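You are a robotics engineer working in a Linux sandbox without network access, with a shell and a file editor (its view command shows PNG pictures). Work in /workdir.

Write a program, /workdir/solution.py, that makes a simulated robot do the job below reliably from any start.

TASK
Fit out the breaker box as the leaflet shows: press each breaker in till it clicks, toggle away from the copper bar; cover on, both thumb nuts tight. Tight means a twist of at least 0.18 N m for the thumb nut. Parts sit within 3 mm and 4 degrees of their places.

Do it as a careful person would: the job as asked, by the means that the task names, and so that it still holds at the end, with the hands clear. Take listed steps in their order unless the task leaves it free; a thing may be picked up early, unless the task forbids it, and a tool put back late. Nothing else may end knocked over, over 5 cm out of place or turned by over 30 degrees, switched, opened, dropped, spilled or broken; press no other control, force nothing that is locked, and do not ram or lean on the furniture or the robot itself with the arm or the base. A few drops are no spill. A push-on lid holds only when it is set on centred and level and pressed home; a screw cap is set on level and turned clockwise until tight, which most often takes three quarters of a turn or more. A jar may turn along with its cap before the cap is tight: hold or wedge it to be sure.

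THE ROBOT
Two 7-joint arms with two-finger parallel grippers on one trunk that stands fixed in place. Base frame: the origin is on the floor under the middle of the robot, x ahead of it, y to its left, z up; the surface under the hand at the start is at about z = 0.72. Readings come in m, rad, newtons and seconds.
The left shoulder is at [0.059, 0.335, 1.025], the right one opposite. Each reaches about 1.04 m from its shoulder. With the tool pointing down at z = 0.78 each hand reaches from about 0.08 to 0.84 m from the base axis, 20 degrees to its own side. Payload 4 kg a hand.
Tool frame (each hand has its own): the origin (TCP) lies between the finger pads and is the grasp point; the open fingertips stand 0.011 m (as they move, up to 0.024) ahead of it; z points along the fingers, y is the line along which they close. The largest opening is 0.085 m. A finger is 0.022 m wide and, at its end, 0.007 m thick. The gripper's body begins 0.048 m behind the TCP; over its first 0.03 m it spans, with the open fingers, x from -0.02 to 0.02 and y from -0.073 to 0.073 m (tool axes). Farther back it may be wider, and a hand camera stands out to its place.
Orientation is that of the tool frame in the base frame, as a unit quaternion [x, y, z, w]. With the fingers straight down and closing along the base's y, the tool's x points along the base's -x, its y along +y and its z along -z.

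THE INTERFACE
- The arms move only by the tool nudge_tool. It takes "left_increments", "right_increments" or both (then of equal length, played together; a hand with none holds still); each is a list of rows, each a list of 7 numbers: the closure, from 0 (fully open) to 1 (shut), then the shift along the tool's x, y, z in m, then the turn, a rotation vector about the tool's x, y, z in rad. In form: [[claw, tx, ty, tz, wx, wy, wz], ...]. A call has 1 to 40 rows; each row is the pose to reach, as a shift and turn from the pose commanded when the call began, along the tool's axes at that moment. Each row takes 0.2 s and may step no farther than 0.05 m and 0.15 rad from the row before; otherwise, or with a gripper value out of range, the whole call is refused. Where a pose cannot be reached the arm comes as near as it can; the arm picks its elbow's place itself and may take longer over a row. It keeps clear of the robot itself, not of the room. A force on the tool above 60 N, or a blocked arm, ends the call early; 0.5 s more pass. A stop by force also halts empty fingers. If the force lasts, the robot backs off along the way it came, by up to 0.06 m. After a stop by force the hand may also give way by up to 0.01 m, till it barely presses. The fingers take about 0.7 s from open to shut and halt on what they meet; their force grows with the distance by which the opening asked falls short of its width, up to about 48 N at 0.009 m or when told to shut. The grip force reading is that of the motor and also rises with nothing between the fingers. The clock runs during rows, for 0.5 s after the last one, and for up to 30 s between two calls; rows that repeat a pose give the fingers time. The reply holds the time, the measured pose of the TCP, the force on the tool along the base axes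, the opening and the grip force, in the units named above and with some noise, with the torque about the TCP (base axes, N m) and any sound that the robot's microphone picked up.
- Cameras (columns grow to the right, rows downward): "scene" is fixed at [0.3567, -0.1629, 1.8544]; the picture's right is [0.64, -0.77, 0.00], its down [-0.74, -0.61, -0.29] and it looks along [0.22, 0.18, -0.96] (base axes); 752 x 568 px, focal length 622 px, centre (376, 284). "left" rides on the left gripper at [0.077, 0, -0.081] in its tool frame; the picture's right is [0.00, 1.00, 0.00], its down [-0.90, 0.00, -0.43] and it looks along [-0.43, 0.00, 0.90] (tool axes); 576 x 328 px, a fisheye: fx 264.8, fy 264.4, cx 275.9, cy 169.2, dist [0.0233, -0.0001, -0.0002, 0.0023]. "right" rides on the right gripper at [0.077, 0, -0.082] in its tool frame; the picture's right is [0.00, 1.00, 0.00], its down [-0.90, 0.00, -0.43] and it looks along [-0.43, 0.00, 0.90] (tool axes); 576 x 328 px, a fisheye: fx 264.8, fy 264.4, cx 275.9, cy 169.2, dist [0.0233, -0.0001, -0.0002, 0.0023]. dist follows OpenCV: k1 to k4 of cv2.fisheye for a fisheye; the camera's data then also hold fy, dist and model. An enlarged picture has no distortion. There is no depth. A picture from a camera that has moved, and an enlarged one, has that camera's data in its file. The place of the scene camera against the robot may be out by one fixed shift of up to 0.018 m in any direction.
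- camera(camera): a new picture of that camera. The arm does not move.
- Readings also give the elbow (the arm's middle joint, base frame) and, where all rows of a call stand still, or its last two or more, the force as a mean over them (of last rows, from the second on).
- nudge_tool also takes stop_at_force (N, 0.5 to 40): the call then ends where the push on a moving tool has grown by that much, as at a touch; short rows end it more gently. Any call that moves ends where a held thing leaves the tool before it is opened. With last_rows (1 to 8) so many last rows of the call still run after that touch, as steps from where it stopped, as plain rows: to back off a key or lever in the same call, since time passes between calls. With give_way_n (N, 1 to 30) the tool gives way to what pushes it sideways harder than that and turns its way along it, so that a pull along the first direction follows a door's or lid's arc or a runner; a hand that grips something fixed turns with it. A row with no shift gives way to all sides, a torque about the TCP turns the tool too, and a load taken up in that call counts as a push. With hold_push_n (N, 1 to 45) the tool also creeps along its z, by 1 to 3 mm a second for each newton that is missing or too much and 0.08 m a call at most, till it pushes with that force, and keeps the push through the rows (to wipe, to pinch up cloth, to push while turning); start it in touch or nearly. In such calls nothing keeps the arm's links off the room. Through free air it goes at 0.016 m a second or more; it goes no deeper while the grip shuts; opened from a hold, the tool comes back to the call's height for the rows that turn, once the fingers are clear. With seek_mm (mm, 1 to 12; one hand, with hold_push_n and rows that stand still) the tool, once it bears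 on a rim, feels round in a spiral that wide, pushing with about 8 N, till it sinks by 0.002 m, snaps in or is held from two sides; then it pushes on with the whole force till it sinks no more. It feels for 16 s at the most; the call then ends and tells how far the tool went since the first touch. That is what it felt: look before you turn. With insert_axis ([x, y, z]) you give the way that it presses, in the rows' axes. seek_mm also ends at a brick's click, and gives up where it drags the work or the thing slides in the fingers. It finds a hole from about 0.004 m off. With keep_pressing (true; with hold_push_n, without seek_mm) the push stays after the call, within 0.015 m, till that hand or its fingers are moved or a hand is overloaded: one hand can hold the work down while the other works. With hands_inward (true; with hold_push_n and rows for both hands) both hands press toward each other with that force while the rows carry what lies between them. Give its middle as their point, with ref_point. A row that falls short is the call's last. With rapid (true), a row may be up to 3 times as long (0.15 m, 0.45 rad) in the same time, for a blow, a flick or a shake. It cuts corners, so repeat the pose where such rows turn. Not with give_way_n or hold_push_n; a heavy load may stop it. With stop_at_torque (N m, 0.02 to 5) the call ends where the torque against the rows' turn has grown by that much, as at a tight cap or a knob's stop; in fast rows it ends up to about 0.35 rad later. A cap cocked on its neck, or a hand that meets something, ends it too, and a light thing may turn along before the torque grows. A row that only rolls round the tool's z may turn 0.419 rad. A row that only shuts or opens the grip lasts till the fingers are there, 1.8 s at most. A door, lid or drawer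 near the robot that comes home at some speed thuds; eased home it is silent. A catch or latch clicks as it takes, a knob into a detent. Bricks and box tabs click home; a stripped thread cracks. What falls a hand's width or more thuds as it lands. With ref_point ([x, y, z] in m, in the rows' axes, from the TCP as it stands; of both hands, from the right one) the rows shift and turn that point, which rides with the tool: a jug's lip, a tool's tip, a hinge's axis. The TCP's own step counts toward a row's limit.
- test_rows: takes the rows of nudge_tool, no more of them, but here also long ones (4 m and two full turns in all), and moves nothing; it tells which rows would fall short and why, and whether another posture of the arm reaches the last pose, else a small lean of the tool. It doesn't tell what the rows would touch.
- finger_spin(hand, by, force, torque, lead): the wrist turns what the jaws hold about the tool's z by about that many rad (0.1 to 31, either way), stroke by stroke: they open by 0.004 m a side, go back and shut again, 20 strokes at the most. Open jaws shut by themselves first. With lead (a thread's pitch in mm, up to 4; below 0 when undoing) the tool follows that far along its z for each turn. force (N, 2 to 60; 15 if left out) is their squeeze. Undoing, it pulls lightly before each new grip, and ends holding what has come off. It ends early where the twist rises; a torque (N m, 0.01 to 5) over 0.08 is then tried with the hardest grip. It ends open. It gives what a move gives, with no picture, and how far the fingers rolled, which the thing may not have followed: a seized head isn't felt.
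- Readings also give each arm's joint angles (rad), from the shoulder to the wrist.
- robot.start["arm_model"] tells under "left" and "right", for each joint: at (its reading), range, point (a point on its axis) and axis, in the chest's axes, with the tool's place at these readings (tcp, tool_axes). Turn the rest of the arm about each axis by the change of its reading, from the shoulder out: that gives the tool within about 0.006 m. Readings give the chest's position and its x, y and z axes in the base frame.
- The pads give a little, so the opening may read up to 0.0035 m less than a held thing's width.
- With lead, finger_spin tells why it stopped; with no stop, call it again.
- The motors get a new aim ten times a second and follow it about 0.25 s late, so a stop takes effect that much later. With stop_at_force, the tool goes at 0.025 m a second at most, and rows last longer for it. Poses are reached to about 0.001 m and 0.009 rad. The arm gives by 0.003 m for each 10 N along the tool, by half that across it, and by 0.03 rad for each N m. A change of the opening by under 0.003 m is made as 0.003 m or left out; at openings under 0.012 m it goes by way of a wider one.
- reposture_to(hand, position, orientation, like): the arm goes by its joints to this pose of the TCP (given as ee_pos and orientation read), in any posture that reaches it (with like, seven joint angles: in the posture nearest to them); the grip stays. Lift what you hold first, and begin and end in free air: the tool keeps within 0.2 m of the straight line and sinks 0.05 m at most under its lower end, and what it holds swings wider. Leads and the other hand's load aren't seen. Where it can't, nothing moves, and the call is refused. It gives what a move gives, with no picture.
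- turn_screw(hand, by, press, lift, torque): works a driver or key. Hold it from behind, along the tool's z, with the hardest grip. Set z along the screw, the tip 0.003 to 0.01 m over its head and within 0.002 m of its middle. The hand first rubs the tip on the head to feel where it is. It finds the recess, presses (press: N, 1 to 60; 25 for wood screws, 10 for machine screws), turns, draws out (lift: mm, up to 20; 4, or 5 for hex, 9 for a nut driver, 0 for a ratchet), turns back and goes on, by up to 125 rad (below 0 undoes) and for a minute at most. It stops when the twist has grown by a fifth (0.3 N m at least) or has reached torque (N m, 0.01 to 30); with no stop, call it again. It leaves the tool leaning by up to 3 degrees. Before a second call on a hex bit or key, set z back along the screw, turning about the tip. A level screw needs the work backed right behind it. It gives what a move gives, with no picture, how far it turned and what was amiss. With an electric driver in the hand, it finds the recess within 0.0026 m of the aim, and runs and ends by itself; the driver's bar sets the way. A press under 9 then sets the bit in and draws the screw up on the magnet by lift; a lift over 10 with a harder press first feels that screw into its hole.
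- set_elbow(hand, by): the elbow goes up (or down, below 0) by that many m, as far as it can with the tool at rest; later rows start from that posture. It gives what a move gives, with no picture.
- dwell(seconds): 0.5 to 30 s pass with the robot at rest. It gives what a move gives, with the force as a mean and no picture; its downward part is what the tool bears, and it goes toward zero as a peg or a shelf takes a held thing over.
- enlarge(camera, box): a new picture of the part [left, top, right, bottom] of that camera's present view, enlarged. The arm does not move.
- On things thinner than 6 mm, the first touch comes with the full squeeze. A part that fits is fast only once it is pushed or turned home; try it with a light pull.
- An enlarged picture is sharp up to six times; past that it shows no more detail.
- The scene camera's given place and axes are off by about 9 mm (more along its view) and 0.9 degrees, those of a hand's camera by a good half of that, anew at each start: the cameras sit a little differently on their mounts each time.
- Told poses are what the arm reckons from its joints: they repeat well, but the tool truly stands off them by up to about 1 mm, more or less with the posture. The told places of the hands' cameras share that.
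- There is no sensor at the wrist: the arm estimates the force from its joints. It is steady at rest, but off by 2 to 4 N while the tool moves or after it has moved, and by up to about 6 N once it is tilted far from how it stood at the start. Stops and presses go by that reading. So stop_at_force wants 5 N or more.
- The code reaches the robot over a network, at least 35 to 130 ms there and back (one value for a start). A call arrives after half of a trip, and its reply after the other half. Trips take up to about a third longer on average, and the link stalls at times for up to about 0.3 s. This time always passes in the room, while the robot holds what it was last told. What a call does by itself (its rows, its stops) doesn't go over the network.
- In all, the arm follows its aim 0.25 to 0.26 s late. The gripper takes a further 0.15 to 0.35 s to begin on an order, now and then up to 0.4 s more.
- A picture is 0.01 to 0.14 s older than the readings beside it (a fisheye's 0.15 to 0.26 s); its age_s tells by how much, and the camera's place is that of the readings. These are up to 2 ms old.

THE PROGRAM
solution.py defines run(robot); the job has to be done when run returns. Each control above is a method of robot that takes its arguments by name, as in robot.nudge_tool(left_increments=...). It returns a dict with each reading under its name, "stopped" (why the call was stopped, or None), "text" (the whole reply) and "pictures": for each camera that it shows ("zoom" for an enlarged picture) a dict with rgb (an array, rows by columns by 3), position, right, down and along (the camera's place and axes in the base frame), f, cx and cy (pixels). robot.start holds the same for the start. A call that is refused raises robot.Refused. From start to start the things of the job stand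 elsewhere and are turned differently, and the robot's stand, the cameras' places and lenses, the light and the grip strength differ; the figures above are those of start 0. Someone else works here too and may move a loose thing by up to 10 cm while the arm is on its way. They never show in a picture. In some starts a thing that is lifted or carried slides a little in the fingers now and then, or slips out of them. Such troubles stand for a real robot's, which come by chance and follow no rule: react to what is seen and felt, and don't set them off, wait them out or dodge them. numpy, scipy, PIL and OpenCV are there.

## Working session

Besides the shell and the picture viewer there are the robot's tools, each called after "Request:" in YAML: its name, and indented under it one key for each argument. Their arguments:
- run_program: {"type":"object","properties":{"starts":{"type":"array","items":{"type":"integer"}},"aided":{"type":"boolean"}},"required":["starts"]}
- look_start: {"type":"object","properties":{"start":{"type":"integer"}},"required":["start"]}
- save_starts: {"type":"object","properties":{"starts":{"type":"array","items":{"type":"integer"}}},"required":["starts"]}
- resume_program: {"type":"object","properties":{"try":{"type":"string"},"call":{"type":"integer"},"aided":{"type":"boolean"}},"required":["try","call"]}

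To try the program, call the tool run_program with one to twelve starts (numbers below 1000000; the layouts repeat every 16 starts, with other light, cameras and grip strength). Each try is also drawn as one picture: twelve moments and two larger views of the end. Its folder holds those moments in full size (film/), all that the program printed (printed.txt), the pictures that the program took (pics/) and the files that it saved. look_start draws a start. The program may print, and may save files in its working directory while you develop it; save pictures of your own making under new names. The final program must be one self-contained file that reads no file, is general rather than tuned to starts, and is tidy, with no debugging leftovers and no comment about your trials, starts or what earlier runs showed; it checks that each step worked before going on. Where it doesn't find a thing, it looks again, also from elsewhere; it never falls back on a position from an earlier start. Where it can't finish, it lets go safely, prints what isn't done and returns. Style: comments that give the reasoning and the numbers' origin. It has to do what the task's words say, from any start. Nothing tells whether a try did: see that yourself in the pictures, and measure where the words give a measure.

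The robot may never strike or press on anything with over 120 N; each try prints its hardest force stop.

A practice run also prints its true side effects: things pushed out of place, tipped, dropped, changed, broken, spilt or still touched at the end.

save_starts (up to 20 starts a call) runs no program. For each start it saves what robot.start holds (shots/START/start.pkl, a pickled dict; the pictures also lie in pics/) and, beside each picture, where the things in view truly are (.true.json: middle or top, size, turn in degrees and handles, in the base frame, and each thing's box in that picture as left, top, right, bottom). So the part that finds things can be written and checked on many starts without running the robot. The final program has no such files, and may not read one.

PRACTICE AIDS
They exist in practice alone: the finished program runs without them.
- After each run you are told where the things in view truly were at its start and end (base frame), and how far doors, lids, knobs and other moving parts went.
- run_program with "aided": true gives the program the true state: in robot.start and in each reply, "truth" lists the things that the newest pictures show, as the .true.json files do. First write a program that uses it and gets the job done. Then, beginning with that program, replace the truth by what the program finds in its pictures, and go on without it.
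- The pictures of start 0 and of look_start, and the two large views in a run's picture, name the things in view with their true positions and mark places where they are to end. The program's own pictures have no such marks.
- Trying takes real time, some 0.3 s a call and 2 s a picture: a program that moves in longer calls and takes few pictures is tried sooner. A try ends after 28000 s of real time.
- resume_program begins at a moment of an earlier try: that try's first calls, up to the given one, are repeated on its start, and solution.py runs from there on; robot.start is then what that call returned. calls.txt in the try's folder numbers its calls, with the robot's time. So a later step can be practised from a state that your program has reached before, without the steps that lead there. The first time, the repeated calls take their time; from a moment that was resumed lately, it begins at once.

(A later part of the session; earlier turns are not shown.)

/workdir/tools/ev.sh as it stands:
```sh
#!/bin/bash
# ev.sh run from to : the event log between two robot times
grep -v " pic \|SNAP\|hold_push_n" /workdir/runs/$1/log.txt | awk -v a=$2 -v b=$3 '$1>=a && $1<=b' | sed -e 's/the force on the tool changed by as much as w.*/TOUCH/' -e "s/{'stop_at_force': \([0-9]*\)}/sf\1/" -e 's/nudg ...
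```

```bash
cd /workdir; sed -e 's/  */ /g' runs/014_start17/log.txt | grep -v "lower ->\|nudge_\| pic \|eased\|  back\| back nut" | cut -c1-230 | sed -e 's/left_ee_pos.*//' ; grep "heard" runs/014_start17/log.txt | cut -c1-200
```

```text
 1054.6 hold True 1.0 1.0 1 [ 0.2 -0.1 0.5 0. -0.1 -0. ]
 1055.7 over 0 0 nut [0.2 0.3 4.9] F [-0.7 1.3 0.6] Tz 0.01 p [596. 206.9 846.1]
 1056.9 touch nut [-0.2 -0.1 -1.9] F [ 0.6 -0.2 1.5] Tz 0.03 p [595.6 207.3 839.3]
 1059.1 push nut [-0.2 -0.1 -1.9] F [-0.3 0.2 5. ] Tz 0.02 p [595.6 207.3 839.3]
 1063.2 rolled nut [-1.4 -0.5 -2. ] F [-1.4 3. 7.2] Tz 0.09 p [595. 208.4 839.2]
 1066.8 pulled nut [-1.3 -0.7 -1.9] F [ 3.3 2.9 -6.7] Tz 0.06 p [595. 208.4 839.3]
 1072.6 unrolled nut [0.5 0.3 0.1] F [ 0.6 -0.4 0.9] Tz -0.07 p [596.1 206.6 841.3]
 1074.0 off nut [ 0. -0.1 9.6] F [-0.7 0.3 0.5] Tz -0.07 p [595.8 207. 850.8]
 1076.6 hold True 1.0 1.0 1 [-0.9 -0.1 0.7 0. 3.2 -0. ]
 1077.7 over 1.5 0 nut [1.2 1. 4.6] F [0.1 0.6 0.5] Tz 0.04 p [596.6 206.9 846. ]
 1078.9 touch nut [ 1.9 0.5 -0.7] F [0.1 0.5 0.5] Tz 0.12 p [596.2 206.2 840.7]
 1081.1 push nut [ 1.9 0.6 -0.7] F [-1.2 0.9 5.6] Tz 0.13 p [596.3 206.2 840.7]
 1085.1 rolled nut [-1.2 -0.8 -1.2] F [-5.4 6. 4.3] Tz 0.12 p [594.2 210. 840.1]
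 1088.7 pulled nut [-1.1 -0.7 -1.2] F [-2. 5.1 -5.7] Tz 0.09 p [594.3 210. 840.1]
 1094.5 unrolled nut [ 1.5 1.2 -0.6] F [ 1.7 0.4 -0.3] Tz 0.02 p [597. 206.7 840.8]
 1096.0 off nut [1.5 0.4 9.6] F [0.5 1.2 0.2] Tz -0.24 p [596.3 206.6 851. ]
 1098.5 hold True 1.0 1.0 1 [ 1.1 -0.1 1.4 0. 2.6 -0. ]
 1099.7 over -1.5 0 nut [-1.5 0.3 3.5] F [-0.4 0.3 -0.8] Tz 0.15 p [595.9 207.9 845.7]
 1100.9 touch nut [-1. 0.8 -1.3] F [-0.4 1.8 1.8] Tz 0.25 p [596.3 207.3 840.9]
 1103.1 push nut [-1. 0.8 -1.3] F [-1.3 2.3 5.3] Tz 0.25 p [596.3 207.3 840.9]
 1107.1 rolled nut [-0.3 1.4 -1.8] F [-4.8 4.6 7.1] Tz -0.04 p [594.6 209.8 840.3]
 1110.7 pulled nut [-0.2 1.4 -1.8] F [-1.2 2.9 -6.7] Tz -0.07 p [594.7 209.7 840.3]
 1116.5 unrolled nut [-0.9 0.2 0.4] F [ 0.7 -0.8 0.2] Tz -0.03 p [596.5 207.5 842.6]
 1117.9 off nut [-0.5 0. 9.6] F [ 2. -0.2 0.3] Tz -0.16 p [596.3 207.1 851.8]
 1120.5 hold True 1.0 1.0 1 [ 0.4 -0.1 1.7 0. 2.7 -0. ]
 1121.7 over 0 1.5 nut [0.7 1.9 4.3] F [1.1 1.1 0.3] Tz 0.15 p [597.4 206.3 846.7]
 1122.9 touch nut [ 0.3 1.1 -1.2] F [-0.5 -0.9 3. ] Tz 0.13 p [596.7 206.8 841.2]
 1125.1 push nut [ 0.3 1.1 -1.2] F [-1.4 -1. 6.7] Tz 0.13 p [596.7 206.8 841.2]
 1129.1 rolled nut [-0.5 0.6 -2. ] F [-5.4 5.4 6.2] Tz 0.05 p [594.6 210. 840.3]
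 1132.7 pulled nut [-0.4 0.6 -2. ] F [-0.1 3.4 -5.6] Tz 0.03 p [594.6 210. 840.3]
 1138.5 unrolled nut [0.9 0.8 0.3] F [ 0.9 1.9 -0.3] Tz 0.16 p [596.8 206.3 842.7]
 1139.9 off nut [ 0.8 0.8 10. ] F [ 0.6 0.5 -0.7] Tz -0.11 p [596.9 206.5 852.4]
 1142.5 hold True 1.0 1.0 1 [ 0.6 -0.1 2.1 0. 3.4 -0. ]
 1143.7 over 0 -1.5 nut [-0.2 -1.5 4. ] F [0.4 1.7 1.4] Tz 0.03 p [594.1 206.9 846.8]
 1144.9 touch nut [-0.2 -0.2 0.3] F [-0.5 0.2 2.9] Tz 0.05 p [595.4 206.9 843.1]
 1147.1 push nut [-0.3 -0.2 0.3] F [-1.5 0.5 6.8] Tz 0.06 p [595.4 207. 843.1]
 1151.1 rolled nut [-0.5 -0. -0.5] F [-4.8 5.9 5.6] Tz 0.06 p [593.5 210.3 842.1]
 1154.7 pulled nut [-0.5 -0.1 -0.5] F [ 0.8 4. -6.5] Tz 0.07 p [593.4 210.3 842.1]
 1160.5 unrolled nut [-0.4 -0.6 1.4] F [-0.9 0.7 0.1] Tz 0.05 p [595.8 207.1 844.2]
 1161.9 off nut [-0.7 -1. 12. ] F [-0.3 2.4 1.6] Tz -0.09 p [595.4 207.4 854.8]
 1164.5 hold True 1.0 1.0 1 [ 1.3 -0. 4. 0. 1.5 -0. ]
 1165.7 over -2.5 0 nut [-2.4 -0.4 4.7] F [ 0.2 1.3 -0.3] Tz 0.12 p [595.2 208.3 849.4]
 1166.8 touch nut [-2. -0.2 -0.4] F [0.7 0.8 2.1] Tz 0.11 p [595.4 207.9 844.3]
 1169.0 push nut [-2. -0.2 -0.4] F [-0.6 1.1 5.8] Tz 0.11 p [595.4 207.9 844.3]
 1173.0 rolled nut [-0.1 0.7 -0.8] F [-4.4 3.5 5. ] Tz 0.13 p [594.4 209. 843.9]
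 1176.6 pulled nut [-0.1 0.7 -0.8] F [-1.4 3.5 -6. ] Tz 0.12 p [594.4 209. 843.9]
 1182.4 unrolled nut [-1.7 -0.7 -0.2] F [0.3 1.5 1. ] Tz -0.15 p [595.6 207.7 844.5]
 1183.8 off nut [-2.1 -0.9 9.1] F [-0.1 1.6 -0.2] Tz -0.18 p [595.5 208.1 853.8]
 1186.4 hold True 1.0 1.0 1 [ 0. -0.1 5. 0. 1.1 -0. ]
 1187.6 over 0 0.1 nut [ 0.2 -0.3 3.4] F [ 2. 1.1 -0.6] Tz 0.14 p [595.3 207.1 849.1]
 1188.8 touch nut [-0.3 -0.4 -1.3] F [-0.1 2.5 2.2] Tz 0.34 p [595.2 207.7 844.4]
 1191.0 push nut [-0.3 -0.4 -1.4] F [-1. 2.5 5.1] Tz 0.33 p [595.2 207.7 844.3]
 1195.0 rolled nut [-1.1 -0.6 -1.8] F [-3.1 4.7 6.2] Tz 0.09 p [594.4 209. 843.8]
 1198.6 pulled nut [-0.9 -0.5 -1.7] F [ 2.1 4. -7.3] Tz 0.06 p [594.4 208.9 843.9]
 1263.2 #567 finger l {'by': 31, 'lead': 1.0, 'torque': 0.25} p [594.5 208.9 841.7] F [-0.6 1.5 1.9] w 39.3 {'fingers rolled': 15.708, 'strokes': 6} 
 1263.2 time_s: 1263.2 | 
 1263.2 spun nut [-1.8 -1.7 -3.9] F [-0.6 1.5 1.9] Tz -0.01 p [594.5 208.9 841.7]
 1336.2 #568 finger l {'by': 31, 'lead': 1.0, 'torque': 0.25} p [595. 208.6 838.3] F [-0.1 0. 0.8] w 39.3 {'fingers rolled': 15.708, 'strokes': 6} 
 1336.2 time_s: 1336.2 | 
 1336.2 spun nut [-1.5 -1.3 -7.3] F [-0.1 0. 0.8] Tz -0.1 p [595. 208.6 838.3]
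 1374.2 #569 finger l {'by': 31, 'lead': 1.0, 'torque': 0.25} p [595.1 208.8 837.2] F [ 2.3 1.3 -0.2] w 39.3 {'fingers rolled': 4.276, 'strokes': 4} the twist at the wrist rose to the torque asked for
 1374.2 time_s: 1374.2 | 
 1374.2 spun nut [-0.8 -0.3 -8.4] F [ 2.3 1.3 -0.2] Tz -0.06 p [595.1 208.8 837.2]
 1386.2 #570 finger l {'by': 3, 'lead': 1.0, 'torque': 0.25} p [595.2 208.6 837.2] F [1.9 0.5 2. ] w 39.3 {'fingers rolled': 0.017, 'strokes': 2} the twist at the wrist rose to the torque asked for
 1386.2 time_s: 1386.2 | 
 1386.2 spun 0.25 nut [-0.6 -0.1 -8.4] F [1.9 0.5 2. ] Tz -0.05 p [595.2 208.6 837.2]
 1409.2 #571 finger l {'by': 3, 'lead': 1.0, 'torque': 0.35} p [594.8 207.9 837.5] F [1.5 1.7 2.1] w 39.3 {'fingers rolled': 0.995, 'strokes': 4} the twist at the wrist rose to the torque asked for
 1409.2 time_s: 1409.2 | 
 1409.2 spun 0.35 nut [ 0.3 -1.2 -8.1] F [1.5 1.7 2.1] Tz 0.0 p [594.8 207.9 837.5]
 1421.3 #572 finger l {'by': 3, 'lead': 1.0, 'torque': 0.45} p [594.8 207.9 837.7] F [ 1.5 -0.4 1.5] w 39.6 {'fingers rolled': 0.017, 'strokes': 2} the twist at the wrist rose to the torque asked for
 1421.3 time_s: 1421.3 | 
 1421.3 spun 0.45 nut [ 0.3 -1.2 -7.9] F [ 1.5 -0.4 1.5] Tz 0.15 p [594.8 207.9 837.7]
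 1460.3 #573 finger l {'by': 3, 'lead': 1.0, 'torque': 0.6} p [596. 209. 838.1] F [0.4 1.5 1.5] w 40.5 {'fingers rolled': 3.002, 'strokes': 6} 
 1460.3 time_s: 1460.3 | 
 1460.3 spun 0.6 nut [-1.7 -0.2 -7.5] F [0.4 1.5 1.5] Tz -0.16 p [596. 209. 838.1]
 1492.6 #574 finger l {'by': 3, 'lead': 1.0, 'torque': 0.8} p [596.4 208.3 838.8] F [-0.6 3.1 0.3] w 39.6 {'fingers rolled': 3.002, 'strokes': 4} 
 1492.6 time_s: 1492.6 | 
 1492.6 spun 0.8 nut [-0.9 0.5 -6.9] F [-0.6 3.1 0.3] Tz -0.17 p [596.4 208.3 838.8]
 1517.5 #575 finger l {'by': 3, 'lead': 1.0, 'torque': 1.2} p [595.3 208.6 839.6] F [-1.4 2.6 2.3] w 40.5 {'fingers rolled': 3.002, 'strokes': 3} 
 1517.5 time_s: 1517.5 | 
 1517.5 spun 1.2 nut [-1. -0.4 -6.1] F [-1.4 2.6 2.3] Tz 0.01 p [595.3 208.6 839.6]
 1517.5 END cpu 1.618492859
```

```bash
cd /workdir; tools/ev.sh 011_start17 325 343 170; sed -n 150,156p runs/011_start17/calls.txt; for r in runs/011* runs/010*; do grep " hold " $r/log.txt | awk -v r=$r '{s=$0; gsub(/[][]/," ",s); n=split(s,a," "); x=a[n-5]; z=a[n-3]; if (NR>1 && ((x-px)^2+(z-pz)^2>5) && (x*x+z*z>6)) print r, prev " ->" $0; px=x; pz=z; prev=$1}' | sed 's/  */ /g'; done | head -40
```

```text
 329.3 confirm single True 0.97 2 [0.97, 0.94] [ 1. -1. 1.8 0.5 -0. -0. ]
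 333.9 #151 r sf8 p [ 384.1 -138.9 741.8] F [ 0.8 -0.6 -0.2] w 85.2 
 338.2 #153 r sf20 p [ 383.9 -138.9 776.8] F [ 1.3 0.1 -1.2] w 74.0 
 338.2 hold True 0.87 0.87 1 [ 0. 0.1 0.7 0.1 -0.5 -0. ]
 338.2 SET_ASIDE 51.1
 341.6 #155 r {} p [387.2 -87.3 798.6] F [1.4 1. 0.8] w 22.8 row 12  the held thing left the tool
 342.8 TROUBLE in mind_load ('the single slipped in the right hand',) [380. -90.5 794.3]
 342.8 FREE_HANDS 51.3
150 330.9 s nudge_tool
151 333.9 s nudge_tool
152 336.0 s nudge_tool
153 338.2 s nudge_tool
154 338.3 s enlarge
155 341.6 s nudge_tool
156 342.8 s nudge_tool
runs/011_start17 686.2 -> 690.1 hold True 0.91 0.91 1 [0.2 0. 3.9 0.3 0.1 0.2]
runs/011_start17 718.8 -> 725.8 hold True 0.41 0.97 2 [ 0.4 0. 9.2 0.2 -3.9 -0. ]
runs/011_start19 241.4 -> 275.0 hold True 0.73 0.73 1 [-1.6 -0. 3.1 0. -3.2 -0. ]
runs/011_start19 312.0 -> 319.4 hold True 0.57 0.83 140 [-9.7 0.1 7.2 0. 16.7 0.1]
runs/011_start19 319.4 -> 323.9 hold True 0.53 0.86 140 [-10.7 0.1 9.5 0. 15.4 0.1]
runs/011_start19 552.3 -> 558.1 hold True 0.94 0.94 1 [-0.1 0.1 2.9 0.2 2.1 -0.3]
runs/011_start19 669.2 -> 678.3 hold True 0.6 0.94 2 [-0.5 -0. 5.3 -0.1 -1.8 -0.1]
runs/011_start19 802.3 -> 806.2 hold True 0.69 0.86 2 [ 0.9 -0. 5.7 -0.1 -1.2 -0. ]
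runs/011_start19 806.2 -> 811.2 hold True 0.65 0.91 65 [ -2.6 0. 7.7 -0.1 -28.3 -0. ]
runs/011_start19 811.2 -> 815.6 hold True 0.59 0.79 140 [ 0.8 0.1 6. -0. -1.3 -0.1]
runs/011_start19 815.6 -> 821.0 hold True 0.65 0.91 65 [ -1.3 0.1 7.1 0. -29.1 -0.1]
runs/011_start19 821.0 -> 825.5 hold True 0.58 0.82 140 [ 0.8 0.1 6. -0. -1.3 -0.1]
runs/011_start19 855.2 -> 859.4 hold True 0.92 0.92 1 [-0.3 0. 3.8 0.1 0.4 0. ]
runs/011_start19 871.6 -> 893.4 hold True 0.56 0.71 140 [ 8.8 -0.1 -0.9 0. -25.2 -0.1]
runs/010_start17 103.4 -> 112.5 hold True 0.4 0.94 2 [ 6.9 0.1 4.4 0.2 -5.7 -0.3]
runs/010_start19 160.9 -> 168.8 hold True 0.94 0.94 1 [ 0.2 -0.1 3.5 -0.1 -1.1 -0.1]
runs/010_start29 1375.4 -> 1382.9 hold True 0.7 0.85 51 [-9.6 0.1 10.1 0.1 9.5 -0. ]
runs/010_start29 1384.9 -> 1386.6 hold True 0.71 0.87 33 [-7.9 0.2 7.2 0.1 10.2 0. ]
runs/010_start29 1417.4 -> 1421.1 hold True 0.6 0.75 140 [ 2.8 0.1 -2. 0.2 -22.9 0.1]
runs/010_start29 1457.2 -> 1461.0 hold True 0.67 0.72 140 [ 2.6 0.1 -1.7 0.2 -22.9 0.2]
```

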